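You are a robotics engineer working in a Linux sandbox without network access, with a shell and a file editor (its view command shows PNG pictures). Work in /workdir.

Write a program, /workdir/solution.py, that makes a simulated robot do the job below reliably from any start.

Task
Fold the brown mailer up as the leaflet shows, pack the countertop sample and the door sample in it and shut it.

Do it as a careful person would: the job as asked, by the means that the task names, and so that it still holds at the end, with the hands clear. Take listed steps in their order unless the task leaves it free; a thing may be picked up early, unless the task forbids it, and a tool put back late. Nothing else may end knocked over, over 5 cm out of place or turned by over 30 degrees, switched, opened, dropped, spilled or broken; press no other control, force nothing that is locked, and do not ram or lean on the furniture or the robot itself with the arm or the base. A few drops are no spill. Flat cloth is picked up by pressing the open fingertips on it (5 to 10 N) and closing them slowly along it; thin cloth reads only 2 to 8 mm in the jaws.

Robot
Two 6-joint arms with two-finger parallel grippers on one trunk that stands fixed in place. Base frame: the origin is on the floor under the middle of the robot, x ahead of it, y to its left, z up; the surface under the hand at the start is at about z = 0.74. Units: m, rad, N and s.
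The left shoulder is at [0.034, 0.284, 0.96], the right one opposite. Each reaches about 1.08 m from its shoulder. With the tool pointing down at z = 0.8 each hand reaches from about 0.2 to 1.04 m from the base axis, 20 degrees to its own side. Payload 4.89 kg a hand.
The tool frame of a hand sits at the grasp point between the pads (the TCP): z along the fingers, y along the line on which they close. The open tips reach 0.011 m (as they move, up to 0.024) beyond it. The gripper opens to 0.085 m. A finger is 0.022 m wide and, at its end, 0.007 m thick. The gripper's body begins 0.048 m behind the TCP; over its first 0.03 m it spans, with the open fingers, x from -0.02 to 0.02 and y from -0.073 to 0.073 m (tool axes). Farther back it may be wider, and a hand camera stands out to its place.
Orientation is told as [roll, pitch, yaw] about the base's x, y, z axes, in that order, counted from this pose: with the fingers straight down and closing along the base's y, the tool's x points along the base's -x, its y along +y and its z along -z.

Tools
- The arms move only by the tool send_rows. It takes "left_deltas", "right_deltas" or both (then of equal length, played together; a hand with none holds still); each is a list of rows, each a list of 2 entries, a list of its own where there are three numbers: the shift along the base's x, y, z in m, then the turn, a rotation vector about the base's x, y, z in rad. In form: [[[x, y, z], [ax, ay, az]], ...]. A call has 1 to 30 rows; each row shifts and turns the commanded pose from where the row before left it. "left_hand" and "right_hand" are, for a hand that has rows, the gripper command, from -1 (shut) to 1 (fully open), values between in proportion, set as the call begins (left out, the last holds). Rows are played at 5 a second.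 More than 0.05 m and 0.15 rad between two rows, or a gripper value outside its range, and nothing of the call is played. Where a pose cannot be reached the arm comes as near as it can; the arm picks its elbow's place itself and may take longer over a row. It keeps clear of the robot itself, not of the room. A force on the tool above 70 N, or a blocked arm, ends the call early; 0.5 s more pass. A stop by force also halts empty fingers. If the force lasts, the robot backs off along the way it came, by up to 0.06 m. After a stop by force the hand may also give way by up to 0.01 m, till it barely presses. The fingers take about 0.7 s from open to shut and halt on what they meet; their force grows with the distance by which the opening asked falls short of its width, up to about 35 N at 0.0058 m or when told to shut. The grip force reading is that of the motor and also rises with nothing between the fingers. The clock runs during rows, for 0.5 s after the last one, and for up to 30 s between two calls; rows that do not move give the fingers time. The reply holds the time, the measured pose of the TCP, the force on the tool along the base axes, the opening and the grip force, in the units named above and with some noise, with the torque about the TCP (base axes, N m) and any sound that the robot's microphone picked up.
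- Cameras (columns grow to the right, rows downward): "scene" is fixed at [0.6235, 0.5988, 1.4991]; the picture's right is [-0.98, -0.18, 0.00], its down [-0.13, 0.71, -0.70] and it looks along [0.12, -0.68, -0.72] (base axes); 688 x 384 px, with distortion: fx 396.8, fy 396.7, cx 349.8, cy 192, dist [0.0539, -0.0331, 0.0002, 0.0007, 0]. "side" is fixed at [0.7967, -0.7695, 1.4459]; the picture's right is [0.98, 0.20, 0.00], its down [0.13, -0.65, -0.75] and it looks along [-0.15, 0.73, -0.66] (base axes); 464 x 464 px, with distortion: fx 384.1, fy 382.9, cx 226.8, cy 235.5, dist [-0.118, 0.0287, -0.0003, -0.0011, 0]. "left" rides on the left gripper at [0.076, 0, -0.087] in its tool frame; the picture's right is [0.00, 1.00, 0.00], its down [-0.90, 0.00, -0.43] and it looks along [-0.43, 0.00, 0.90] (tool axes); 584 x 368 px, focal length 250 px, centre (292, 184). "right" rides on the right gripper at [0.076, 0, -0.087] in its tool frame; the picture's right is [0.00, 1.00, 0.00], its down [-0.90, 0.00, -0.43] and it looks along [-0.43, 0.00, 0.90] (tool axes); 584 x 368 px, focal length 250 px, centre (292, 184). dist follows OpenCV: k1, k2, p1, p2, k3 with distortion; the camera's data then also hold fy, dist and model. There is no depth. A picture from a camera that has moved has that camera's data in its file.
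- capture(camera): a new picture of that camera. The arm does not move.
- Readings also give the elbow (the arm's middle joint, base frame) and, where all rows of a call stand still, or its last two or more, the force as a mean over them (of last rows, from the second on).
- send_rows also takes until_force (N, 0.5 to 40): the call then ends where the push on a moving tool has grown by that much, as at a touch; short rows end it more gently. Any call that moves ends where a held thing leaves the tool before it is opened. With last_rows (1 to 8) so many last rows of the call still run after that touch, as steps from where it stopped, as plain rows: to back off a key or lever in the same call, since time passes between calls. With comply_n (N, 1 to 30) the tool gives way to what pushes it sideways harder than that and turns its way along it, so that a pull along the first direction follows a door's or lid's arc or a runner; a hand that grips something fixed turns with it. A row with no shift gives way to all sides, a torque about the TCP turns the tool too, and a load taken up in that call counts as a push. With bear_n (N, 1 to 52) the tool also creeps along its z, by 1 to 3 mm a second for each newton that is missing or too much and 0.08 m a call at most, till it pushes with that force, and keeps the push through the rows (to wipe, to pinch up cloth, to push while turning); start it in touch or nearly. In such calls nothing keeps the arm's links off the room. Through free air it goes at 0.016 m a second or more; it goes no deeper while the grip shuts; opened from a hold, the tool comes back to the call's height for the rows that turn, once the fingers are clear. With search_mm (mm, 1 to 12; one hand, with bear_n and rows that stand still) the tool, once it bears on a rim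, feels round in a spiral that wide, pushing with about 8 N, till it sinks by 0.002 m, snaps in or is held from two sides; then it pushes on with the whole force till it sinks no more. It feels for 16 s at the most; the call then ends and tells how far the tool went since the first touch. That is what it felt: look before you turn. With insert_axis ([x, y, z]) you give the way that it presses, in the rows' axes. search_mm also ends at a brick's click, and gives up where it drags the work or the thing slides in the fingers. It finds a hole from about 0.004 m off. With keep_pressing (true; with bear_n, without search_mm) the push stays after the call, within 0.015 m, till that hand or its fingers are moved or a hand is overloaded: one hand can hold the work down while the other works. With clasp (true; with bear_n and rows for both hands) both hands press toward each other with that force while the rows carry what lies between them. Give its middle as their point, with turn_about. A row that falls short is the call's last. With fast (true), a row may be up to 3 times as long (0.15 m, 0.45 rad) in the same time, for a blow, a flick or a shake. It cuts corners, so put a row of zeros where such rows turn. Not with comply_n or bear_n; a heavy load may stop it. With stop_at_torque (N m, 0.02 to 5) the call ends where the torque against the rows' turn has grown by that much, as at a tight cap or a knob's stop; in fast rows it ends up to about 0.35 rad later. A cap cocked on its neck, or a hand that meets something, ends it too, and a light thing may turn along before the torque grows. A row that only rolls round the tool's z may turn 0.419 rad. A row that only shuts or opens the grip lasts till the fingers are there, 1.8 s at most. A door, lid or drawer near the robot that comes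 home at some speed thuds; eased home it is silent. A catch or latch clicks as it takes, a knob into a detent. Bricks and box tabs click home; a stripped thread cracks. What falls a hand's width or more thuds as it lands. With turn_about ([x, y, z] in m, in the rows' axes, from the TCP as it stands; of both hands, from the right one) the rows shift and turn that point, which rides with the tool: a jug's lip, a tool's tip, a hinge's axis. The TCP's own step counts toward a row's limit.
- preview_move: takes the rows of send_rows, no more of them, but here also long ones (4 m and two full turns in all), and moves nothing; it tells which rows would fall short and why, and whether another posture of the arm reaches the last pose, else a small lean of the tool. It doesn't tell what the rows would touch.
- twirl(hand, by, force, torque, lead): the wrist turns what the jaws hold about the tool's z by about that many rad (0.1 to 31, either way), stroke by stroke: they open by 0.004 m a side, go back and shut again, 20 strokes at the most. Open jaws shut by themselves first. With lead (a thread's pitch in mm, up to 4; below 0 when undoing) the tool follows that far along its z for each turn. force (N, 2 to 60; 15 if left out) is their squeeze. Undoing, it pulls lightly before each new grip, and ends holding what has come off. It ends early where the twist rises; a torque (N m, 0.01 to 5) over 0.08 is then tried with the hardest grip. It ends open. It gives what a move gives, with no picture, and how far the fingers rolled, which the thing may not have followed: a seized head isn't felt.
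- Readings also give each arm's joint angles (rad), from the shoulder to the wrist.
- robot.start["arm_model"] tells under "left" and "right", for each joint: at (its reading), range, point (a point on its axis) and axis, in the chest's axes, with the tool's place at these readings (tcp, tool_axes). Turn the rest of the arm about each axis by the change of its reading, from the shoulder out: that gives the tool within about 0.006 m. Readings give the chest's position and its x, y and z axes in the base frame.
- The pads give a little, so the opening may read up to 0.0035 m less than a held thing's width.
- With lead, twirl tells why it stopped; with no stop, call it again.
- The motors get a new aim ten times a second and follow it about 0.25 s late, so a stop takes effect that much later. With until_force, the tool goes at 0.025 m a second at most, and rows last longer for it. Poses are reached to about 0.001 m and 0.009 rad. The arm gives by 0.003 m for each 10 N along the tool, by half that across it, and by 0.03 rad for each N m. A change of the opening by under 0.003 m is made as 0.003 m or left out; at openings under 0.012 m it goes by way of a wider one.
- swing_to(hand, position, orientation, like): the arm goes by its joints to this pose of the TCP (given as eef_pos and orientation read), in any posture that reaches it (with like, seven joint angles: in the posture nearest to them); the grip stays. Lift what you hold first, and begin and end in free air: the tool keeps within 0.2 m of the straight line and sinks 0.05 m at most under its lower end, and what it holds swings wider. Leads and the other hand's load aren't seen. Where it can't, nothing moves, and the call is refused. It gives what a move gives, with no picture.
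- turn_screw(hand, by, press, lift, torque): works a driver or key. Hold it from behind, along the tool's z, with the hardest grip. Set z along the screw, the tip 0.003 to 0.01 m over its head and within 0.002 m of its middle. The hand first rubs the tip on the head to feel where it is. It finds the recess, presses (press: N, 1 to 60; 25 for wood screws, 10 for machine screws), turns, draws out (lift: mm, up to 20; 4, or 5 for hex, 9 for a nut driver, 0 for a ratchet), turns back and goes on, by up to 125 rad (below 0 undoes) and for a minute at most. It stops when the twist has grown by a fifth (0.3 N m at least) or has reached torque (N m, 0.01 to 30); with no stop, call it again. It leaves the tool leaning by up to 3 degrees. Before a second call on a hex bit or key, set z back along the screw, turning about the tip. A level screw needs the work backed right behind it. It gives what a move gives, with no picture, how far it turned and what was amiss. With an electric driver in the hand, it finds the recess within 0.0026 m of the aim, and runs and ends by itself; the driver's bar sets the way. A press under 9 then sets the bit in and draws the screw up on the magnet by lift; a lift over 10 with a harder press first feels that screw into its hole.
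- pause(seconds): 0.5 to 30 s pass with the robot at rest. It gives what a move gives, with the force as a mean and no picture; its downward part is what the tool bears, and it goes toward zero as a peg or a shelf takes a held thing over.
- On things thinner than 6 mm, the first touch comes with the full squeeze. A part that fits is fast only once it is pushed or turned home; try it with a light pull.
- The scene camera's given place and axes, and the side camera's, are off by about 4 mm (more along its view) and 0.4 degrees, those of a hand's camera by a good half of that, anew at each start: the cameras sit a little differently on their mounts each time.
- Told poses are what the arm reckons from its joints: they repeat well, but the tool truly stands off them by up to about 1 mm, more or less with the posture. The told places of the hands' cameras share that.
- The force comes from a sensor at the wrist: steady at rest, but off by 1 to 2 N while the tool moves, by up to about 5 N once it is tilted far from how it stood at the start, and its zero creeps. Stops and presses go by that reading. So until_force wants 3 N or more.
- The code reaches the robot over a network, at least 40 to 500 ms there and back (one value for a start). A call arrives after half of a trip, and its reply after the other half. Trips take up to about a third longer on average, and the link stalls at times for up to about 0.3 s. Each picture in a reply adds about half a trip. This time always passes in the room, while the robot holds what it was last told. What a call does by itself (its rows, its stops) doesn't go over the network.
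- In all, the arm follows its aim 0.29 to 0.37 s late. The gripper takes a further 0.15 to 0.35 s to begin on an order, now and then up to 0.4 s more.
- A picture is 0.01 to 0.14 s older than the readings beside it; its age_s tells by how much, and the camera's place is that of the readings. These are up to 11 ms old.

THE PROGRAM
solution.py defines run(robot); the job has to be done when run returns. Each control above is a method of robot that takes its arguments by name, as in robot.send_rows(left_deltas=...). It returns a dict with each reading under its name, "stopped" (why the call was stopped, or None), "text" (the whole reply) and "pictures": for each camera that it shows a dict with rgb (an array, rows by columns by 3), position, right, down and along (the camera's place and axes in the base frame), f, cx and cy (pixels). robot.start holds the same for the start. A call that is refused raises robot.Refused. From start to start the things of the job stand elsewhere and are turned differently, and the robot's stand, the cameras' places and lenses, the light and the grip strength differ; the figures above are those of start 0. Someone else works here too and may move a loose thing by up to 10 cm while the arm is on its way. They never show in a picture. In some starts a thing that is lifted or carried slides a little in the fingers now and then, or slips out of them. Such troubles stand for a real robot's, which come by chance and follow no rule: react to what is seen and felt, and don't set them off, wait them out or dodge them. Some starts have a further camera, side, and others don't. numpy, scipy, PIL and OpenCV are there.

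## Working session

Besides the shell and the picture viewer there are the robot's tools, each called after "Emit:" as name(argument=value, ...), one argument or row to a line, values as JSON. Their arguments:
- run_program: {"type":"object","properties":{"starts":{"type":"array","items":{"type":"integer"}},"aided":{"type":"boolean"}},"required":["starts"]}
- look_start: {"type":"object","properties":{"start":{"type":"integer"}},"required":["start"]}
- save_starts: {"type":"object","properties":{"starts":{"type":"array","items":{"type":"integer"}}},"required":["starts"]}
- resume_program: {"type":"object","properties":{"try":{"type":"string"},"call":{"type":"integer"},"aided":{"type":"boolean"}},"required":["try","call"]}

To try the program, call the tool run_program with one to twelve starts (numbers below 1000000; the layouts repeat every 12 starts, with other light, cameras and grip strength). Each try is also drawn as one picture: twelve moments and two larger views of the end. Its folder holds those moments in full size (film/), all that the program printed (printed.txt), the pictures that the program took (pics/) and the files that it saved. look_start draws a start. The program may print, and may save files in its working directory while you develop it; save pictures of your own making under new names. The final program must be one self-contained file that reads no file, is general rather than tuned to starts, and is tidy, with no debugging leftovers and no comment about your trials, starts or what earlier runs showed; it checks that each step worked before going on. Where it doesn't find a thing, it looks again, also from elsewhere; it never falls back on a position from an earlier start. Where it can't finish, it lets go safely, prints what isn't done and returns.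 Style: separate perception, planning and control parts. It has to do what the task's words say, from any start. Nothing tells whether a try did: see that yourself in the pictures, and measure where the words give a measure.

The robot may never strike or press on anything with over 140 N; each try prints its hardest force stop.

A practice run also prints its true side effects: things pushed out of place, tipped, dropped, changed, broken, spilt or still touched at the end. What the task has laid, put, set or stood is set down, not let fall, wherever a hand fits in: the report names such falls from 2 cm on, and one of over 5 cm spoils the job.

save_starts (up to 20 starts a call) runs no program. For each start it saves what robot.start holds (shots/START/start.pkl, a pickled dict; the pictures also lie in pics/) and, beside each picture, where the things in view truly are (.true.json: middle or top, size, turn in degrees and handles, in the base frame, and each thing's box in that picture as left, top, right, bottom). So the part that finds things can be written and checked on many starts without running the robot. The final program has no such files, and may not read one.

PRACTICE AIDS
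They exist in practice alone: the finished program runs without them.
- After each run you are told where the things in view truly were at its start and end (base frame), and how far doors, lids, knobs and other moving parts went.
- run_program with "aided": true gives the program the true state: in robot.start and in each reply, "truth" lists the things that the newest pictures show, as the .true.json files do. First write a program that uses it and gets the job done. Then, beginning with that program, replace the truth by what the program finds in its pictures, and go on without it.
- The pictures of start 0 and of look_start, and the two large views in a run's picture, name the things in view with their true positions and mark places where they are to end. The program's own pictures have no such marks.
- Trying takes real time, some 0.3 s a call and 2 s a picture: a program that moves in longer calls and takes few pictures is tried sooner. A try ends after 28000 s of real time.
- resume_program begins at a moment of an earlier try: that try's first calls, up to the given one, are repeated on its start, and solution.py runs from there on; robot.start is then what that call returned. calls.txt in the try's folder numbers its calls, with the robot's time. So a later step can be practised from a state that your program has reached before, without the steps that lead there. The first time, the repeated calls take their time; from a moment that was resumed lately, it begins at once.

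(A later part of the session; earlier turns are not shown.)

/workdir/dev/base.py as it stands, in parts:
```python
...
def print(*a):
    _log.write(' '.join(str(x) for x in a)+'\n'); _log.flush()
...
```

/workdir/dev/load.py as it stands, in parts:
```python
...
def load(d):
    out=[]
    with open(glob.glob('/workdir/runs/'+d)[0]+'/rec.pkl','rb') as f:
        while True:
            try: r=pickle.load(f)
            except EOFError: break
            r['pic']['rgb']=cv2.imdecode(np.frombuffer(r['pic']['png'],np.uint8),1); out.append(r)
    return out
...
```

```bash
cd /workdir; cat dev/dry.py dev/kin.py dev/rec.py dev/load.py dev/t1.py dev/s1.py dev/lay.py; cat lg
```

```text
"""Dry run: python3 dev/dry.py script.py x y yaw edge [tags]  -> clearances, v/dry.png"""
import sys,os; sys.path.insert(0,'/workdir/dev')
import numpy as np, cv2, kin
from scipy.spatial.transform import Rotation as Rot
R0=np.diag([-1.,1,-1])
class Dry:
    class Refused(Exception): pass
    dry=True
    def __init__(s,x,y,yaw,edge):
        s.q={h:kin.ARM[h].q0.copy() for h in kin.ARM}; s.op={h:0.085 for h in s.q}; s.t=0; s.pics=[]; s.worst=(9,''); s.own=(9,''); s.tab=9; s.body=9; s.err=0; s.dq=0
        s.o=np.array([x,y,0.74]); s.yaw=yaw; s.edge=edge; s.cmd={h:kin.ARM[h].fk(s.q[h])[:2] for h in s.q}; s.start=s.reply(); s.want=None; s.hist=[]; s.ang={}
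    def reply(s):
        r={'time':s.t,'stopped':None,'text':'','truth':[{'name':'brown mailer','centre':list(s.o),'yaw':s.yaw-90,'tilt':0}]}
        for h in s.q:
            p,R=s.cmd[h]; r[h+'_eef_pos']=p.copy(); r[h+'_orientation']=Rot.from_matrix(R@R0).as_euler('xyz'); r[h+'_opening']=s.op[h]
            r[h+'_wrist_force']=r[h+'_ft_torque']=np.zeros(3); r[h+'_finger_force']=0; r[h+'_joint angles']=np.insert(s.q[h],2,0)
        return r
    def capture(s,camera): return {'truth':s.reply()['truth']}
    def pause(s,seconds): return s.reply()
    def send_rows(s,**a):
        n=max(len(a.get(h+'_deltas',[])) for h in s.q)
        for h in s.q:
            if h+'_hand' in a: s.op[h]=(a[h+'_hand']+1)*0.0425
        for i in range(n):
            for h in s.q:
                if h+'_deltas' in a:
                    d,w=a[h+'_deltas'][i]; assert np.linalg.norm(d)<=0.0501 and np.linalg.norm(w)<=0.42
                    p,R=s.cmd[h]; s.cmd[h]=(p+d,Rot.from_rotvec(w).as_matrix()@R)
                    q,e=kin.ARM[h].ik(*s.cmd[h],s.q[h]); s.dq=max(s.dq,np.abs(q-s.q[h]).max()); s.q[h]=q; s.err=max(s.err,e)
            if True:
                c,o,S,G=kin.clearance(s.q,s.op); s.hist.append({h:np.vstack([np.c_[G[h],np.zeros(len(G[h]))],S[h][0]]) for h in G if h+'_deltas' in a}); s.worst=min(s.worst,c); s.own=min(s.own,o)
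                for h in s.q:
                    g=G[h][(kin.gpoints(s.op[h])[:,2]<-0.015)&(G[h][:,0]>s.edge)]; k=S[h][0][S[h][0][:,0]+S[h][0][:,3]>s.edge]
                    t=S[h][0][[n in('fore','w1','w2','w3') for n in S[h][1]]]; s.body=min(s.body,(np.hypot(np.maximum(t[:,0]-0.115,0),np.maximum(np.abs(t[:,1])-0.15,0))-t[:,3]).min(),(np.hypot(np.maximum(t[:,0]-0.12,0),np.maximum(t[:,2]-0.824,0))-0.102).min())
                    s.tab=min([s.tab]+list(g[:,2]-0.74)+list(k[:,2]-k[:,3]-0.74))
        s.t+=n*0.2+0.7; return s.reply()
    def snap(s,tag,ang):
        M=Rot.from_euler('z',s.yaw,degrees=True).as_matrix(); near={}
        A,B=kin.mailer(s.ang),kin.mailer(ang); s.ang=dict(ang)
        for n in A:
            if np.abs(A[n]-B[n]).max()>1e-6 or n=='base': continue
            E=kin.ConvexHull(A[n]).equations
            for G in s.hist:
                for h,P in G.items():
                    d=((((P[:,:3]-s.o)@M*1000)@E[:,:3].T+E[:,3]).max(1)-P[:,3]*1000).min(); k=h[0]+':'+n
                    if d<6: near[k]=min(near.get(k,99),d)
        s.hist=[]
        sys.stdout.write('%-14s arms %4.0f %-11s own %4.0f body %4.0f table %4.0f ik %.3f dq %.2f q5 %.1f %.1f q6 %.1f %.1f  %s\n'%(tag,s.worst[0]*1e3,s.worst[1],s.own[0]*1e3,s.body*1e3,min(s.tab*1e3,999),s.err,s.dq,s.q['left'][4],s.q['right'][4],s.q['left'][5],s.q['right'][5],' '.join('%s=%.0f'%kv for kv in near.items())))
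        s.worst=(9,''); s.own=(9,''); s.tab=9; s.body=9; s.err=0; s.dq=0
        if tag in s.want:
            im=kin.views(kin.scene(s.q,s.op,ang,s.o,Rot.from_euler('z',s.yaw,degrees=True).as_matrix(),s.edge)); cv2.putText(im,tag,(5,18),0,0.6,(0,0,0),1); s.pics.append(im)
if __name__=='__main__':
    os.chdir('/tmp'); d=Dry(*map(float,sys.argv[2:6])); d.want=sys.argv[6:]; g={}
    exec(open('/workdir/'+sys.argv[1]).read(),g); g['run'](d)
    if d.pics: cv2.imwrite('/workdir/v/dry.png',np.vstack(d.pics)[:,:,::-1])
"""Offline model: arm kinematics, clearances, drawings."""
import numpy as np, pickle, cv2
from scipy.spatial.transform import Rotation as Rot
from scipy.spatial import ConvexHull
ST=pickle.load(open('/workdir/shots/0/start.pkl','rb'))
CH=np.array([0,0,0.96]); J=[0,1,3,4,5,6]
def rod(a,t):
    K=np.array([[0,-a[2],a[1]],[a[2],0,-a[0]],[-a[1],a[0],0]]); return np.eye(3)+np.sin(t)*K+(1-np.cos(t))*K@K
class Arm:
    def __init__(s,h):
        m=ST['arm_model'][h]; s.q0=np.array(m['at'])[J]; s.rng=np.array(m['range'])[J]
        s.pt=np.array(m['point'])[J]+CH; s.ax=np.array(m['axis'])[J]; s.ax/=np.linalg.norm(s.ax,axis=1)[:,None]
        s.tcp=np.array(m['tcp'])+CH; s.R=Rot.from_matrix(np.array(m['tool_axes']).T).as_matrix()
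    def fk(s,q):
        R=np.eye(3); t=np.zeros(3); P=[];A=[]
        for i in range(6):
            P.append(R@s.pt[i]+t); A.append(R@s.ax[i])
            r=rod(s.ax[i],q[i]-s.q0[i]); t=t+R@(s.pt[i]-r@s.pt[i]); R=R@r
        return R@s.tcp+t,R@s.R,np.array(P),np.array(A)
    def jac(s,q):
        p,R,P,A=s.fk(q); return np.vstack([np.cross(A,p-P).T,A.T])
    def ik(s,p,R,q):
        q=q.copy()
        for it in range(30):
            p1,R1,P,A=s.fk(q); e=np.r_[p-p1,Rot.from_matrix(R@R1.T).as_rotvec()]
            if np.linalg.norm(e)<1e-4: break
            Jm=np.vstack([np.cross(A,p1-P).T,A.T]); dq=np.linalg.solve(Jm.T@Jm+1e-4*np.eye(6),Jm.T@e)
            q=np.clip(q+dq*min(1,0.4/np.abs(dq).max()),s.rng[:,0],s.rng[:,1])
        return q,np.linalg.norm(e)
    def capsules(s,q):
        p,R,P,A=s.fk(q); x=p-0.242*R[:,2]
        n=P[4]-P[3]; n/=np.linalg.norm(n); m=x-P[4]; m/=np.linalg.norm(m)
        el=P[2]+n*0.135
        return [(P[1],el,0.058,'upper'),(el,P[2]-0.0*n,0.06,'elbow'),(P[2],P[3],0.045,'fore'),(P[3]-0.02*n,P[4],0.042,'w1'),(P[4]-0.02*m,x,0.042,'w2'),(x-0.02*R[:,2],p-0.13*R[:,2],0.04,'w3')]
ARM={h:Arm(h) for h in('left','right')}
def box(x0,x1,y0,y1,z0,z1): return np.array([[x,y,z] for x in(x0,x1) for y in(y0,y1) for z in(z0,z1)],float)
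def prism(yz,hx): return np.array([[x,y,z] for x in(-hx,hx) for y,z in yz],float)
def link(a,b,r,hx):
    return prism([(c[0]+r*np.cos(t),c[1]+r*np.sin(t)) for c in(a,b) for t in np.arange(8)*np.pi/4],hx)
def tipz(op):
    y=op*500-5.5; return 11+np.sqrt(57.5**2-y*y)-44
def gripper(op):
    """convex parts in tool frame, mm"""
    y=op*500; tz=tipz(op); j=np.array([y+7.7,tz-44.5]); c=j+[18,-6.5]
    a=np.array([30.6,-83.5])-[0,5]; d=np.linalg.norm(c-a); l1,l2=31.7,47.7+4
    an=np.arctan2(*(c-a)[::-1])-np.arccos(np.clip((l1*l1+d*d-l2*l2)/(2*l1*d),-1,1)); e=a+l1*np.array([np.cos(an),np.sin(an)])
    half=[box(-11,11,y,y+7,tz-37.5,tz),prism([(y+6,tz-6),(y+11,tz-6),(y+13,tz-12),(y+13,tz-38),(y+6,tz-38)],8),link(j,c,6,13.5),link(j,(13.2,-80),6,19.5),link(c,e,6,12),link(a,e,6,6)]
    parts=half+[p*[1,-1,1] for p in half]
    t=np.arange(12)*np.pi/6; ring=lambda r,z:np.c_[r*np.cos(t),r*np.sin(t),np.full(12,z)]
    parts+=[np.vstack([ring(38,-160),ring(38,-100),box(-17,17,-40,40,-85,-80),box(-15,15,-20,20,-52,-50)]),box(-55,-30,-17,17,-122,-85),box(63,100,-16,16,-117,-85),box(36,70,-5,5,-127,-103)]
    return parts
def surf(v,st=8):
    h=ConvexHull(v); o=[]
    for f in h.simplices:
        for i in range(3):
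            a,b=v[f[i]],v[f[(i+1)%3]]; n=int(np.linalg.norm(a-b)/st)+2; o.append(np.linspace(a,b,n))
    return np.unique(np.round(np.vstack(o),0),axis=0)
_gp={}
def gpoints(op):
    k=round(op*200)
    if k not in _gp: _gp[k]=np.vstack([surf(v) for v in gripper(k/200)])/1000
    return _gp[k]
from scipy.spatial import cKDTree
def spheres(h,q):
    o=[];n=[]
    for a,b,r,nm in ARM[h].capsules(q):
        k=int(np.linalg.norm(a-b)/0.015)+2; o.append(np.c_[np.linspace(a,b,k),np.full(k,r)]); n+=[nm]*k
    return np.vstack(o),n
def clearance(q,op):
    S={};G={}
    for h in ARM:
        S[h]=spheres(h,q[h]); p,R,_,_=ARM[h].fk(q[h]); G[h]=gpoints(op[h])@R.T+p
    a,b=S['left'][0],S['right'][0]
    d=np.linalg.norm(a[:,None,:3]-b[None,:,:3],axis=2)-a[:,3:]-b[:,3]; i,j=np.unravel_index(d.argmin(),d.shape)
    best=[(d.min(),S['left'][1][i]+'-'+S['right'][1][j])]
    T={h:cKDTree(G[h]) for h in G}
    best.append((T['left'].query(G['right'][::2])[0].min(),'grip-grip'))
    for h,o in(('left','right'),('right','left')):
        d=T[h].query(S[o][0][:,:3])[0]-S[o][0][:,3]; best.append((d.min(),h[0]+'grip-'+S[o][1][d.argmin()]))
    own=[]
    for h in ARM:
        k=[i for i,n in enumerate(S[h][1]) if n in('upper','fore','elbow')]; s=S[h][0][k]
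        own.append(((T[h].query(s[:,:3])[0]-s[:,3]).min(),h[0]+'own'))
    return min(best),min(own),S,G
# mailer panels: name, parent, hinge point, axis, outline (flat coords)
def mirror(o): return [(u,-v) for u,v in o]
def rect(u0,u1,v0,v1): return [(u0,v0),(u1,v0),(u1,v1),(u0,v1)]
PAN=[('base',None,None,None,rect(-61.5,61.5,-98,98)),('Fw','base',(-61.5,0),(0,1),rect(-126,-61.5,-94,94)),('Bw','base',(61.5,0),(0,-1),rect(61.5,127,-94,94)),
 ('lid','Bw',(127,0),(0,-1),rect(127,245,-86.5,86.5)),('tuckflap','lid',(245,0),(0,-1),[(245,-83),(285,-83),(298,-77),(303.5,-63),(303.5,63),(298,77),(285,83),(245,83)])]
for S_,sg in(('L',1),('R',-1)):
    f=(lambda o:o) if sg>0 else mirror; ear=[(63.5,94),(125,94),(123,125),(109.5,151),(67,151),(63.5,147)]
    PAN+=[(S_+'Be','Bw',(0,94*sg),(sg,0),f(ear)),(S_+'Fe','Fw',(0,94*sg),(sg,0),f([(-u,v) for u,v in ear])),
     (S_+'lidwg','lid',(0,86.5*sg),(sg,0),f([(129,86.5),(238,86.5),(219,141.5),(179,141.5),(160,131),(146,120),(137,110),(131,100)])),
     (S_+'ow','base',(0,98*sg),(sg,0),f(rect(-62.5,62.5,98,162.5))),(S_+'wt',S_+'ow',(0,162.5*sg),(sg,0),f(rect(-58.5,58.5,162.5,170))),(S_+'iw',S_+'wt',(0,170*sg),(sg,0),f([(-58.5,170),(58.5,170),(56.5,233),(-56.5,233)]))]
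def mailer(ang):
    T={};o={}
    for n,par,hp,ax,out in PAN:
        if par is None: R,t=np.eye(3),np.zeros(3)
        else:
            r=rod(np.array([*ax,0.]),np.radians(ang.get(n,0))); c=np.array([*hp,1.4]); R0,t0=T[par]; R,t=R0@r,t0+R0@(c-r@c)
        T[n]=(R,t); o[n]=np.array([[u,v,z] for z in(0,2.8) for u,v in out])@R.T+t
    return o
def draw(parts,az,el,c,scale=1.3,size=(420,420)):
    """parts: [(verts mm, colour)], orthographic z-buffer"""
    az,el=np.radians([az,el]); f=np.array([np.cos(el)*np.cos(az),np.cos(el)*np.sin(az),-np.sin(el)]); r=np.array([np.sin(az),-np.cos(az),0]); dn=np.cross(f,r)
    M=np.array([r,dn,f]); im=np.full((size[1],size[0],3),255,np.uint8); zb=np.full(im.shape[:2],1e9); yy,xx=np.mgrid[:size[1],:size[0]]; idm=np.zeros(im.shape[:2],int)
    for k,(v,col) in enumerate(parts):
        q=(v-c)@M.T*scale+[size[0]/2,size[1]/2,0]; h=ConvexHull(q)
        for t,e in zip(h.simplices,h.equations):
            if e[2]>-1e-3: continue
            m=np.zeros(im.shape[:2],np.uint8); cv2.fillConvexPoly(m,np.round(q[t,:2]*16).astype(np.int32),1,shift=4); m=m>0
            if not m.any(): continue
            z=np.clip(-(e[0]*xx[m]+e[1]*yy[m]+e[3])/e[2],q[t,2].min(),q[t,2].max()); w=z<zb[m]; iy,ix=yy[m][w],xx[m][w]
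            zb[iy,ix]=z[w]; im[iy,ix]=np.array(col)*(0.55+0.45*abs(e[:3]@[0.3,0.5,0.81])); idm[iy,ix]=k+1
    ed=(idm!=np.roll(idm,1,0))|(idm!=np.roll(idm,1,1)); im[ed]=im[ed]*0.5
    return im
def caps(a,b,r):
    d=np.random.RandomState(0).randn(40,3); d/=np.linalg.norm(d,axis=1)[:,None]; return np.vstack([a+r*d,b+r*d])
def scene(q,op,ang,o,M,edge):
    L=lambda P:(P-o)@M*1000
    parts=[(L(box(edge,edge+0.5,o[1]-0.4,o[1]+0.4,0.70,0.7399)),(150,140,140))]+[(v,(230,180,110)) for v in mailer(ang).values()]
    for h,col in(('left',(90,140,230)),('right',(230,100,100))):
        p,R,_,_=ARM[h].fk(q[h]); parts+=[(L(v/1000@R.T+p),col) for v in gripper(op[h])]
        parts+=[(L(caps(a,b,r)),col) for a,b,r,n in ARM[h].capsules(q[h])[2:]]
    return parts
def views(parts,c=(0,0,60),scale=0.9,vs=((0,0),(90,0),(0,90),(215,30))):
    return np.hstack([draw(parts,a,e,np.array(c),scale,(380,380)) for a,e in vs])
# ---- practice only: recording
import pickle as _pk, time as _time
_log=open('log.txt','w'); _rec=[]; _truth={}
def say(*a): _log.write(' '.join(str(x) for x in a)+'\n'); _log.flush()
def _note(r):
    t=r.get('truth') or []
    if isinstance(t,dict): t=t.get('things',[])
    _truth.update({x['name']:x for x in t}); return {x['name']:x for x in t}
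def record(tag,pic,pose,truth,**kw):
    d={k:v for k,v in pic.items() if k!='rgb'}; d['png']=cv2.imencode('.png',np.ascontiguousarray(pic['rgb']))[1].tobytes()
    _rec.append(dict(tag=tag,pic=d,pose=tuple(pose) if pose else None,truth=truth,**kw))
    with open('rec.pkl','ab') as f: _pk.dump(_rec[-1],f)
import pickle, cv2, numpy as np, glob
def load(d):
    out=[]
    with open(glob.glob('/workdir/runs/'+d)[0]+'/rec.pkl','rb') as f:
        while True:
            try: r=pickle.load(f)
            except EOFError: break
            r['pic']['rgb']=cv2.imdecode(np.frombuffer(r['pic']['png'],np.uint8),1); out.append(r)
    return out
def sheet(ims,cols,path,scale=1):
    h=max(i.shape[0] for i in ims); w=max(i.shape[1] for i in ims)
    ims=[cv2.copyMakeBorder(i,0,h-i.shape[0],0,w-i.shape[1],0) for i in ims]; ims+=[ims[0]*0]*(-len(ims)%cols)
    im=np.vstack([np.hstack(ims[i:i+cols]) for i in range(0,len(ims),cols)])[:,:,::-1]
    cv2.imwrite('/workdir/v/'+path,im if scale==1 else cv2.resize(im,None,fx=scale,fy=scale,interpolation=cv2.INTER_AREA if scale<1 else cv2.INTER_CUBIC))
import sys,time; sys.path.insert(0,'/workdir/dev'); from load import *
exec(open('/workdir/src/1_model.py').read()+open('/workdir/src/2_see.py').read())
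np.set_printoptions(precision=2,suppress=True,linewidth=200)
def overlay(v,plates,pl,S=1):
    im=v.rgb.astype(np.uint8).copy(); im[v.usable<1]//=3; im=cv2.resize(im,None,fx=S,fy=S,interpolation=cv2.INTER_CUBIC); r=visible_rims(v,plates,pl)
    for p,o in zip(r.pixels,r.outer): cv2.circle(im,tuple(np.round(((p+0.5)*S-0.5)*16).astype(int)),8*min(S,2),(0,255,0) if o else (0,160,255),-1,cv2.LINE_AA,4)
    return im
def truth_pose(T):
    A=[];B=[]
    for n,p in PANELS.items():
        k='brown mailer'+('' if n=='base' else ' '+n.replace('wing','lid wing'))
        if k in T and 'pivot' in T[k] and n.endswith(('outer wall','wall top','inner wall','front wall','back wall')) : A.append(p.hinge[:2]); B.append(vec(*T[k]['pivot'][:2])*1000)
    A.append((0,0)); B.append(vec(*T['brown mailer']['centre'][:2])*1000); A=np.array(A);B=np.array(B); a=A-A.mean(0); b=B-B.mean(0)
    y=np.degrees(np.arctan2((a[:,0]*b[:,1]-a[:,1]*b[:,0]).sum(),(a*b).sum())); return vec(*(B.mean(0)-rz(y)[:2,:2]@A.mean(0)),y)
if __name__=='__main__':
  for s in (0,1,2,3,7,10):
    R=load('036_start%d'%s); T={}; [T.update(r['truth']) for r in R]; mounts={h:np.zeros(6) for h in HANDS}
    vs=[View(r['pic'],mounts[r['tag'].split()[1]],Pose(*r['pose'])) for r in R[:8]]
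    t0=time.time(); b,f=spot_blank(vs[:2],740); t1=time.time(); tp=truth_pose(T); e=lambda b:vec(*b.origin[:2],b.yaw)-tp
    print(s,'spot',e(b),'%.2f'%share_supported(f),'%.2fs'%(t1-t0),end=' '); b,f=calibrate(vs,mounts,b)
    print('cal',e(b),'z %.2f'%b.origin[2],'%.2f'%share_supported(f),'%.2fs'%(time.time()-t1),mounts['left'],mounts['right'])
    print('    each',*[e(refine_mailer([v],b,())[0])[:2] for v in vs])
    if s==3: sheet([overlay(v,MAILER_PLATES,list(b.placements().values())) for v in vs[:4]],2,'a.png')
def run(robot):
    a=Arms(robot); _note(robot.start)
    def shoot(tag):
        for h in HANDS:
            r=robot.capture(camera=h); record(tag+' '+h,r['pictures'][h],a.pose(h),_note(r))
    a.move_both({h:[Pose(vec(540,SIDE[h]*230+30,1080),ry(-8)@DOWN)] for h in HANDS}); shoot('survey')
    m=_truth['brown mailer']; box=Mailer(vec(*m['centre'][:2],0.74)*1000,m['yaw']+90); c=box.world((61,0,0))
    for roll in (-80,80):
        a.move_both({h:[Pose(vec(min(c[0],720),c[1]+SIDE[h]*(170 if roll<0 else 210),1050),rz(SIDE[h]*roll)@DOWN)] for h in HANDS}); shoot('roll%d'%roll)
    f=Frame((min(c[0],720)-30,c[1],740),0)
    a.move_both({h:[view_pose(f,h)] for h in HANDS}); shoot('home')
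    r=robot.capture(camera='scene'); record('scene',r['pictures']['scene'],None,_note(r))
import sys; sys.path.insert(0,'/workdir/dev')
import numpy as np, cv2, pickle, json, glob, kin
ims=[]
for s in range(12):
    T={}
    for f in glob.glob(f'/workdir/shots/{s}/pics/*.true.json'):
        for t in json.load(open(f))['things']: T[t['name']]=t
    m=T['brown mailer']; a=np.radians(m['yaw']+90); M=np.array([[np.cos(a),-np.sin(a)],[np.sin(a),np.cos(a)]])
    im=np.full((260,500,3),255,np.uint8); px=lambda P:np.round(np.c_[(0.75-P[:,1])*330,(1.18-P[:,0])*330]).astype(np.int32)
    e=0.566 if s in(1,5,6) else 0.516
    cv2.polylines(im,[px(np.array([[e,0.75],[e,-0.75]]))],0,(0,0,0)); cv2.polylines(im,[px(np.array([[e+0.5,0.3],[e+0.5,-0.1]]))],0,(0,0,255))
    for n,_,_,_,o in kin.PAN: cv2.polylines(im,[px(np.array(o)/1000@M.T+m['centre'][:2])],1,(40,120,200))
    out=[]
    for n,t in T.items():
        if n.startswith('brown') or 'centre' not in t or 'size' not in t: continue
        a=np.radians(t['yaw']); Q=np.array([[np.cos(a),-np.sin(a)],[np.sin(a),np.cos(a)]]); w,h=t['size'][:2]
        cv2.polylines(im,[px(np.array([[-w,-h],[w,-h],[w,h],[-w,h]])/2@Q.T+t['centre'][:2])],1,(0,150,0) if 'sample' in n else (150,0,0))
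        out.append('%s %s %s %s'%(n,t['centre'],t['yaw'],t['size']))
    for y in(0.6,0.4,0.2,0,-0.2,-0.4,-0.6): cv2.putText(im,'%.1f'%y,(int((0.75-y)*330)-10,255),0,0.35,(0,0,0),1)
    cv2.putText(im,str(s),(5,15),0,0.6,(0,0,0),1); ims.append(im); print(s,m['centre'],m['yaw']+90,'; '.join(o for o in out if 'sample' in o))
cv2.imwrite('/workdir/v/lay.png',np.vstack([np.hstack(ims[i:i+3]) for i in range(0,12,3)]))
#!/bin/bash
d=$(ls -d /workdir/runs/* | tail -${1:-1} | head -1); echo $d $(tail -1 $d/calls.txt); grep -v -E "^(left_|right_|chest|   lateral)" $d/log.txt | sed -E 's/ T=\[[^]]*\]//; s/ [A-Za-z]+=-?[01]( |$)/\1/g; s/ [A-Za-z]+=-?[01]( |$)/\1/g; s/ +/ /g' | sed -E "s/ ([LR][BF]e|[LR]ow|[BF]w)=(89|90)//g; s/ [LR]wt=9[0-4]//g; s/ [LR]iw=8[6-9]//g" | cut -c1-230
```

```bash
cd /workdir; cat dev/base.py dev/base2.py; ls runs | tail -12; nproc; free -g | head -2; ls runs/036_start3 runs/036_start3/*| head -50
```

```text
import numpy as np, cv2, time
from scipy.spatial.transform import Rotation as Rot
np.set_printoptions(precision=4,suppress=True,linewidth=200)
R0=np.diag([-1.,1.,-1.])
D=np.pi/180
def rpy2R(o): return Rot.from_euler('xyz',o).as_matrix()@R0
def R2rpy(R): return Rot.from_matrix(R@R0).as_euler('xyz')
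def rz(a): return Rot.from_rotvec([0,0,a]).as_matrix()
def ry(a): return Rot.from_rotvec([0,a,0]).as_matrix()
def rx(a): return Rot.from_rotvec([a,0,0]).as_matrix()
def V(*a): return np.array(a,float)
H=('left','right')
_log=open('log.txt','w')
def print(*a):
    _log.write(' '.join(str(x) for x in a)+'\n'); _log.flush()
SHORT={'left':'L','right':'R','front':'F','back':'B','inner':'i','outer':'o','wall':'w','top':'t','ear':'e','lid':'lid','wing':'wg'}
class B:
    def __init__(s,robot):
        s.r=robot; s.last=robot.start
        if 'left_eef_pos' not in s.last: s.last=robot.pause(seconds=0.5)
        s.sync(); s.things={}; s.note(robot.start); s.note(s.last)
    def sync(s,hs=H):
        if not hasattr(s,'p'): s.p={}; s.R={}
        for h in hs:
            s.p[h]=np.array(s.last[h+'_eef_pos']); s.R[h]=rpy2R(s.last[h+'_orientation'])
    def note(s,r):
        t=r.get('truth') or []
        if isinstance(t,dict): t=t.get('things',[])
        s.cur={x['name']:x for x in t}; s.things.update(s.cur)
    def frame(s):
        m=s.things['brown mailer']; s.yaw=(m['yaw']+90)*D; s.M=rz(s.yaw); s.o=V(m['centre'][0],m['centre'][1],0.74)
    def W(s,u,v,z): return s.o+s.M@V(u,v,z)/1000
    def L(s,p): return s.M.T@(np.array(p)-s.o)*1000
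    def angles(s):
        o=[]
        for n,t in s.cur.items():
            if 'now' in t and n.startswith('brown mailer'):
                if abs(t['now'])>=0.5: o.append(''.join(SHORT.get(w,w) for w in n.split()[2:])+'=%.0f'%t['now'])
        m=s.cur.get('brown mailer')
        return ' '.join(sorted(o))+(' | %s %s t%s'%(m['centre'],m['yaw'],m['tilt']) if m else '')
    def look(s,*cams,tag=''):
        for c in cams or ('scene',):
            r=s.r.capture(camera=c); s.note(r)
        print('  look',tag,s.angles())
    def show(s,h,tag=''):
        r=s.last
        print('%s t=%.1f %s tcp=%s F=%s T=%s op=%.4f'%(tag,r['time'],h[0],np.round(s.L(r[h+'_eef_pos']),1),np.round(s.M.T@np.array(r[h+'_wrist_force']),1),np.round(s.M.T@np.array(r[h+'_ft_torque']),2),r[h+'_opening']), s.angles())
    def play(s,paths,grip=None,step=0.045,ast=0.14,**kw):
        """paths: hand -> list of (p,R), equal length"""
        rows={h:[] for h in paths}; cur={h:(s.p[h],s.R[h]) for h in paths}
        for k in range(len(next(iter(paths.values())))):
            dw={}; n=1
            for h in paths:
                p,R=paths[h][k]; d=np.array(p)-cur[h][0]; w=Rot.from_matrix(R@cur[h][1].T).as_rotvec(); dw[h]=(d,w); cur[h]=(np.array(p,float),R)
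                n=max(n,int(np.ceil(max(np.linalg.norm(d)/step,np.linalg.norm(w)/ast))))
            for h in paths: rows[h]+=[[(dw[h][0]/n).tolist(),(dw[h][1]/n).tolist()]]*n
        N=len(next(iter(rows.values())))
        for i in range(0,N,30):
            a={h+'_deltas':rows[h][i:i+30] for h in rows}
            for h,g in (grip or {}).items(): a[h+'_hand']=g
            s.last=s.r.send_rows(**a,**kw); s.note(s.last)
            if s.last['stopped']:
                print('STOP',s.last['stopped'][:70]); s.sync(list(paths)); return s.last
            if 'out of reach' in s.last['text']:
                print('REACH',[l for l in s.last['text'].split('\n') if 'out of reach' in l]); raise SystemExit
        for h in paths: s.p[h],s.R[h]=cur[h]
        for h in paths:
            e=np.linalg.norm(s.p[h]-s.last[h+'_eef_pos'])
            if e>0.02: print('SHORT',h,e,[l for l in s.last['text'].split('\n') if not l.split(':')[0].replace('left_','').replace('right_','') in ('eef_pos','orientation','wrist_force','ft_torque','opening','finger_force','joint angles','elbow','chest position','chest axes','time')])
        return s.last
    def go(s,h,p,R=None,grip=None,**kw):
        return s.play({h:[(p,s.R[h] if R is None else R)]},grip=None if grip is None else {h:grip},**kw)
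    def tip(s,h,uvz,R=None,off=(0,0,0.024),**kw):
        R=s.R[h] if R is None else R
        return s.go(h,s.W(*uvz)-R@V(*off),R,**kw)
    def still(s,h,n=3,grip=None,**kw):
        return s.play({h:[(s.p[h],s.R[h])]*n},grip=None if grip is None else {h:grip},**kw)
def aim(az,el,roll=0):
    return rz(az*D)@ry((el-90)*D)@R0@rz(roll*D)
def tipz(op):
    y=op*500-5.5; return 11+np.sqrt(57.5**2-y*y)-44
def gcmd(mm): return mm/42.5-1
def unit(a): return a/np.linalg.norm(a)
class C(B):
    ang={}
    def __init__(s,robot):
        super().__init__(robot); s.dry=type(robot).__name__=='Dry'; s.op={h:s.last[h+'_opening']*1000 for h in H}
    def mark(s,tag,*hs,**ang):
        s.ang={**s.ang,**ang}
        if s.dry: s.r.snap(tag,s.ang)
        else:
            for h in hs: s.show(h,tag)
    def pose(s,uvz,R,off=(0,0,24.2)):
        R=s.M@R; return (s.W(*uvz)-R@V(*off)/1000,R)
    def run(s,paths,op=None,step=0.045,ast=0.14,**kw):
        """like play, but goes on after the false 'left the tool' stop"""
        g=None if op is None else {h:gcmd(o) for h,o in op.items()}
        if op: s.op.update(op)
        for k in range(3):
            r=s.play(paths,g,step,ast,**kw)
            if not(r['stopped'] and 'left the tool' in r['stopped']): return r
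            h=next(iter(paths)); i=int(np.argmin([np.linalg.norm(p-s.p[h]) for p,R in paths[h]])); paths={h:v[i:] for h,v in paths.items()}
        return r
    def to(s,h,*poses,op=None,**kw): return s.run({h:list(poses)},None if op is None else {h:op},**kw)
    def rel(s,h,d,**kw): return s.to(h,(s.p[h]+s.M@V(*d)/1000,s.R[h]),**kw)
    def low(s,R,op):
        """offset of the fingertips' middle and how far the lowest corner lies under it"""
        z=tipz(op/1000); return V(0,0,z), 11*abs(R[2,0])+(op/2+7)*abs(R[2,1])
    def tips(s,u,v,z,R,op):
        off,d=s.low(R,op); return s.pose((u,v,z+d),R,off)
    def hold(s,h,N=30):
        F0=V(*s.last[h+'_wrist_force']); kw=dict(bear_n=N,keep_pressing=True,insert_axis=[0,0,-1])
        s.still(h,6,**kw); s.sync([h])
        for k in range(3):
            F=(V(*s.last[h+'_wrist_force'])-F0)*[1,1,0]
            if not s.dry: print('   lateral',F.round(1),s.last[h+'_wrist_force'][2])
            if np.linalg.norm(F)<2: break
            s.play({h:[(s.p[h]+F*0.0003,s.R[h])]*3},**kw); s.sync([h])
    def release(s,h,dz=15):
        s.sync([h]); s.rel(h,(0,0,dz+10),step=0.008); s.sync([h])
    def push(s,P,n,R,op=0):
        """closed fingertip touching the face at P, whose normal n points at the finger"""
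        return s.pose(V(*P)+n*(1.4+11*abs(n@R[:,0])+(op/2+7)*abs(n@R[:,1])),R,(0,0,tipz(op/1000)))
030_start5
031_start5
032_start5
033_start5
034_start5
035_start5
036_start0
036_start1
036_start10
036_start2
036_start3
036_start7
2
               total        used        free      shared  buff/cache   available
Mem:               3           0           3           0           0           3
runs/036_start3/calls.txt
runs/036_start3/film.png
runs/036_start3/log.txt
runs/036_start3/printed.txt
runs/036_start3/rec.pkl
runs/036_start3/solution.py

runs/036_start3:
calls.txt
film
film.png
log.txt
pics
printed.txt
rec.pkl
solution.py

runs/036_start3/film:
00_0s.png
01_0s.png
02_5s.png
03_5s.png
04_5s.png
05_11s.png
06_11s.png
07_16s.png
08_16s.png
09_16s.png
10_16s.png
11_16s.png

runs/036_start3/pics:
000_left.json
000_left.png
000_right.json
000_right.png
000_scene.json
000_scene.png
000_side.json
000_side.png
002_left.json
002_left.png
003_right.json
003_right.png
006_left.json
006_left.png
007_right.json
007_right.png
010_left.json
010_left.png
```

```bash
cd /workdir; python3 -c "
import sys; sys.path.insert(0,'dev')
from load import *
R=load('036_start3')
for k,v in R[0]['truth'].items(): print(k,v)
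"; python3 dev/lay.py
```

```text
brown mailer {'name': 'brown mailer', 'centre': [0.728, 0.086, 0.741], 'size': [0.196, 0.123, 0.003], 'yaw': -40.0, 'tilt': 0, 'foot_top_z': [0.74, 0.743]}
countertop sample {'name': 'countertop sample', 'centre': [0.752, -0.197, 0.749], 'size': [0.1, 0.05, 0.019], 'yaw': -36.0, 'tilt': 0, 'foot_top_z': [0.74, 0.759]}
brown mailer inside {'name': 'brown mailer inside', 'top': [0.731, 0.089, 0.743], 'size': [0.152, 0.096], 'yaw': -40.0}
door sample {'name': 'door sample', 'centre': [0.71, -0.303, 0.749], 'size': [0.1, 0.05, 0.019], 'yaw': 4.0, 'tilt': 0, 'foot_top_z': [0.74, 0.759]}
brown mailer left inner wall {'name': 'brown mailer left inner wall', 'centre': [0.574, 0.217, 0.741], 'handles': [[0.555, 0.232, 0.741]], 'moves': 'turns', 'axis': [0.64, 0.76, 0.0], 'pivot': [0.598, 0.196, 0.741], 'now': 0.0, 'shut_open': [90.0, 0.0]}
white insert cup {'name': 'white insert cup', 'centre': [0.595, 0.41, 0.773], 'size': [0.052, 0.052, 0.066], 'yaw': -92.0, 'tilt': 0, 'foot_top_z': [0.74, 0.806]}
brown mailer left wall top {'name': 'brown mailer left wall top', 'centre': [0.601, 0.194, 0.741], 'moves': 'turns', 'axis': [0.64, 0.76, 0.0], 'pivot': [0.603, 0.192, 0.741], 'now': 0.0, 'shut_open': [90.0, 0.0]}
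brown mailer left outer wall {'name': 'brown mailer left outer wall', 'centre': [0.628, 0.171, 0.741], 'moves': 'turns', 'axis': [0.64, 0.76, 0.0], 'pivot': [0.653, 0.15, 0.741], 'now': 0.0, 'shut_open': [90.0, 0.0]}
brown mailer left back ear {'name': 'brown mailer left back ear', 'centre': [0.694, 0.236, 0.741], 'handles': [[0.675, 0.247, 0.741]], 'moves': 'turns', 'axis': [0.64, 0.76, 0.0], 'pivot': [0.717, 0.22, 0.741], 'now': 0.0, 'shut_open': [90.0, 0.0]}
teal insert cup {'name': 'teal insert cup', 'centre': [0.769, 0.41, 0.773], 'size': [0.052, 0.052, 0.066], 'yaw': -96.0, 'tilt': 0, 'foot_top_z': [0.74, 0.806]}
brown mailer left front ear {'name': 'brown mailer left front ear', 'centre': [0.575, 0.094, 0.741], 'handles': [[0.561, 0.112, 0.741]], 'moves': 'turns', 'axis': [0.64, 0.76, 0.0], 'pivot': [0.594, 0.075, 0.741], 'now': -0.0, 'shut_open': [90.0, 0.0]}
brown mailer left lid wing {'name': 'brown mailer left lid wing', 'centre': [0.764, 0.301, 0.741], 'handles': [[0.754, 0.326, 0.741]], 'moves': 'turns', 'axis': [0.64, 0.76, 0.0], 'pivot': [0.781, 0.284, 0.741], 'now': 0.0, 'shut_open': [90.0, 0.0]}
brown mailer front wall {'name': 'brown mailer front wall', 'centre': [0.668, 0.015, 0.741], 'moves': 'turns', 'axis': [-0.76, 0.64, 0.0], 'pivot': [0.688, 0.039, 0.741], 'now': 0.0, 'shut_open': [90.0, 0.0]}
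brown mailer right front ear {'name': 'brown mailer right front ear', 'centre': [0.762, -0.064, 0.741], 'handles': [[0.781, -0.075, 0.741]], 'moves': 'turns', 'axis': [-0.64, -0.76, 0.0], 'pivot': [0.74, -0.047, 0.741], 'now': -0.0, 'shut_open': [90.0, 0.0]}
brown mailer back wall {'name': 'brown mailer back wall', 'centre': [0.789, 0.158, 0.741], 'moves': 'turns', 'axis': [0.76, -0.64, 0.0], 'pivot': [0.768, 0.133, 0.741], 'now': -0.0, 'shut_open': [90.0, 0.0]}
0 [0.664, 0.028, 0.741] 26.0 countertop sample [0.654, -0.338, 0.749] -58.0 [0.1, 0.05, 0.019]; door sample [0.865, -0.178, 0.749] -117.0 [0.1, 0.05, 0.019]
1 [0.735, 0.235, 0.741] 137.0 countertop sample [0.719, -0.032, 0.749] 104.0 [0.1, 0.05, 0.019]; door sample [0.925, -0.031, 0.749] 76.0 [0.1, 0.05, 0.019]
2 [0.663, 0.123, 0.741] 10.0 countertop sample [0.578, -0.113, 0.749] -73.0 [0.1, 0.05, 0.019]; door sample [0.655, -0.234, 0.749] -27.0 [0.1, 0.05, 0.019]
3 [0.728, 0.086, 0.741] 50.0 countertop sample [0.752, -0.197, 0.749] -36.0 [0.1, 0.05, 0.019]; door sample [0.71, -0.303, 0.749] 4.0 [0.1, 0.05, 0.019]
4 [0.658, 0.078, 0.741] 21.0 countertop sample [0.627, -0.24, 0.749] 39.0 [0.1, 0.05, 0.019]; door sample [0.844, -0.152, 0.749] -127.0 [0.1, 0.05, 0.019]
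5 [0.743, 0.166, 0.741] -2.0 countertop sample [0.886, -0.089, 0.749] 101.0 [0.1, 0.05, 0.019]; door sample [0.8, -0.234, 0.749] -53.0 [0.1, 0.05, 0.019]
6 [0.716, 0.046, 0.741] -14.0 countertop sample [0.689, -0.273, 0.749] -70.0 [0.1, 0.05, 0.019]; door sample [0.923, -0.247, 0.749] 137.0 [0.1, 0.05, 0.019]
7 [0.682, 0.281, 0.741] 3.0 countertop sample [0.628, -0.155, 0.749] 6.0 [0.1, 0.05, 0.019]; door sample [0.849, 0.009, 0.749] 90.0 [0.1, 0.05, 0.019]
8 [0.672, 0.061, 0.741] -6.0 countertop sample [0.816, -0.162, 0.749] 26.0 [0.1, 0.05, 0.019]; door sample [0.698, -0.276, 0.749] -50.0 [0.1, 0.05, 0.019]
9 [0.673, 0.078, 0.741] -21.0 countertop sample [0.686, -0.335, 0.749] -99.0 [0.1, 0.05, 0.019]; door sample [0.839, -0.309, 0.749] 146.0 [0.1, 0.05, 0.019]
10 [0.663, 0.065, 0.741] 34.0 countertop sample [0.678, -0.221, 0.749] 167.0 [0.1, 0.05, 0.019]; door sample [0.572, -0.242, 0.749] 102.0 [0.1, 0.05, 0.019]
11 [0.634, 0.04, 0.741] -14.0 countertop sample [0.724, -0.299, 0.749] -53.0 [0.1, 0.05, 0.019]; door sample [0.805, -0.187, 0.749] 177.0 [0.1, 0.05, 0.019]
```

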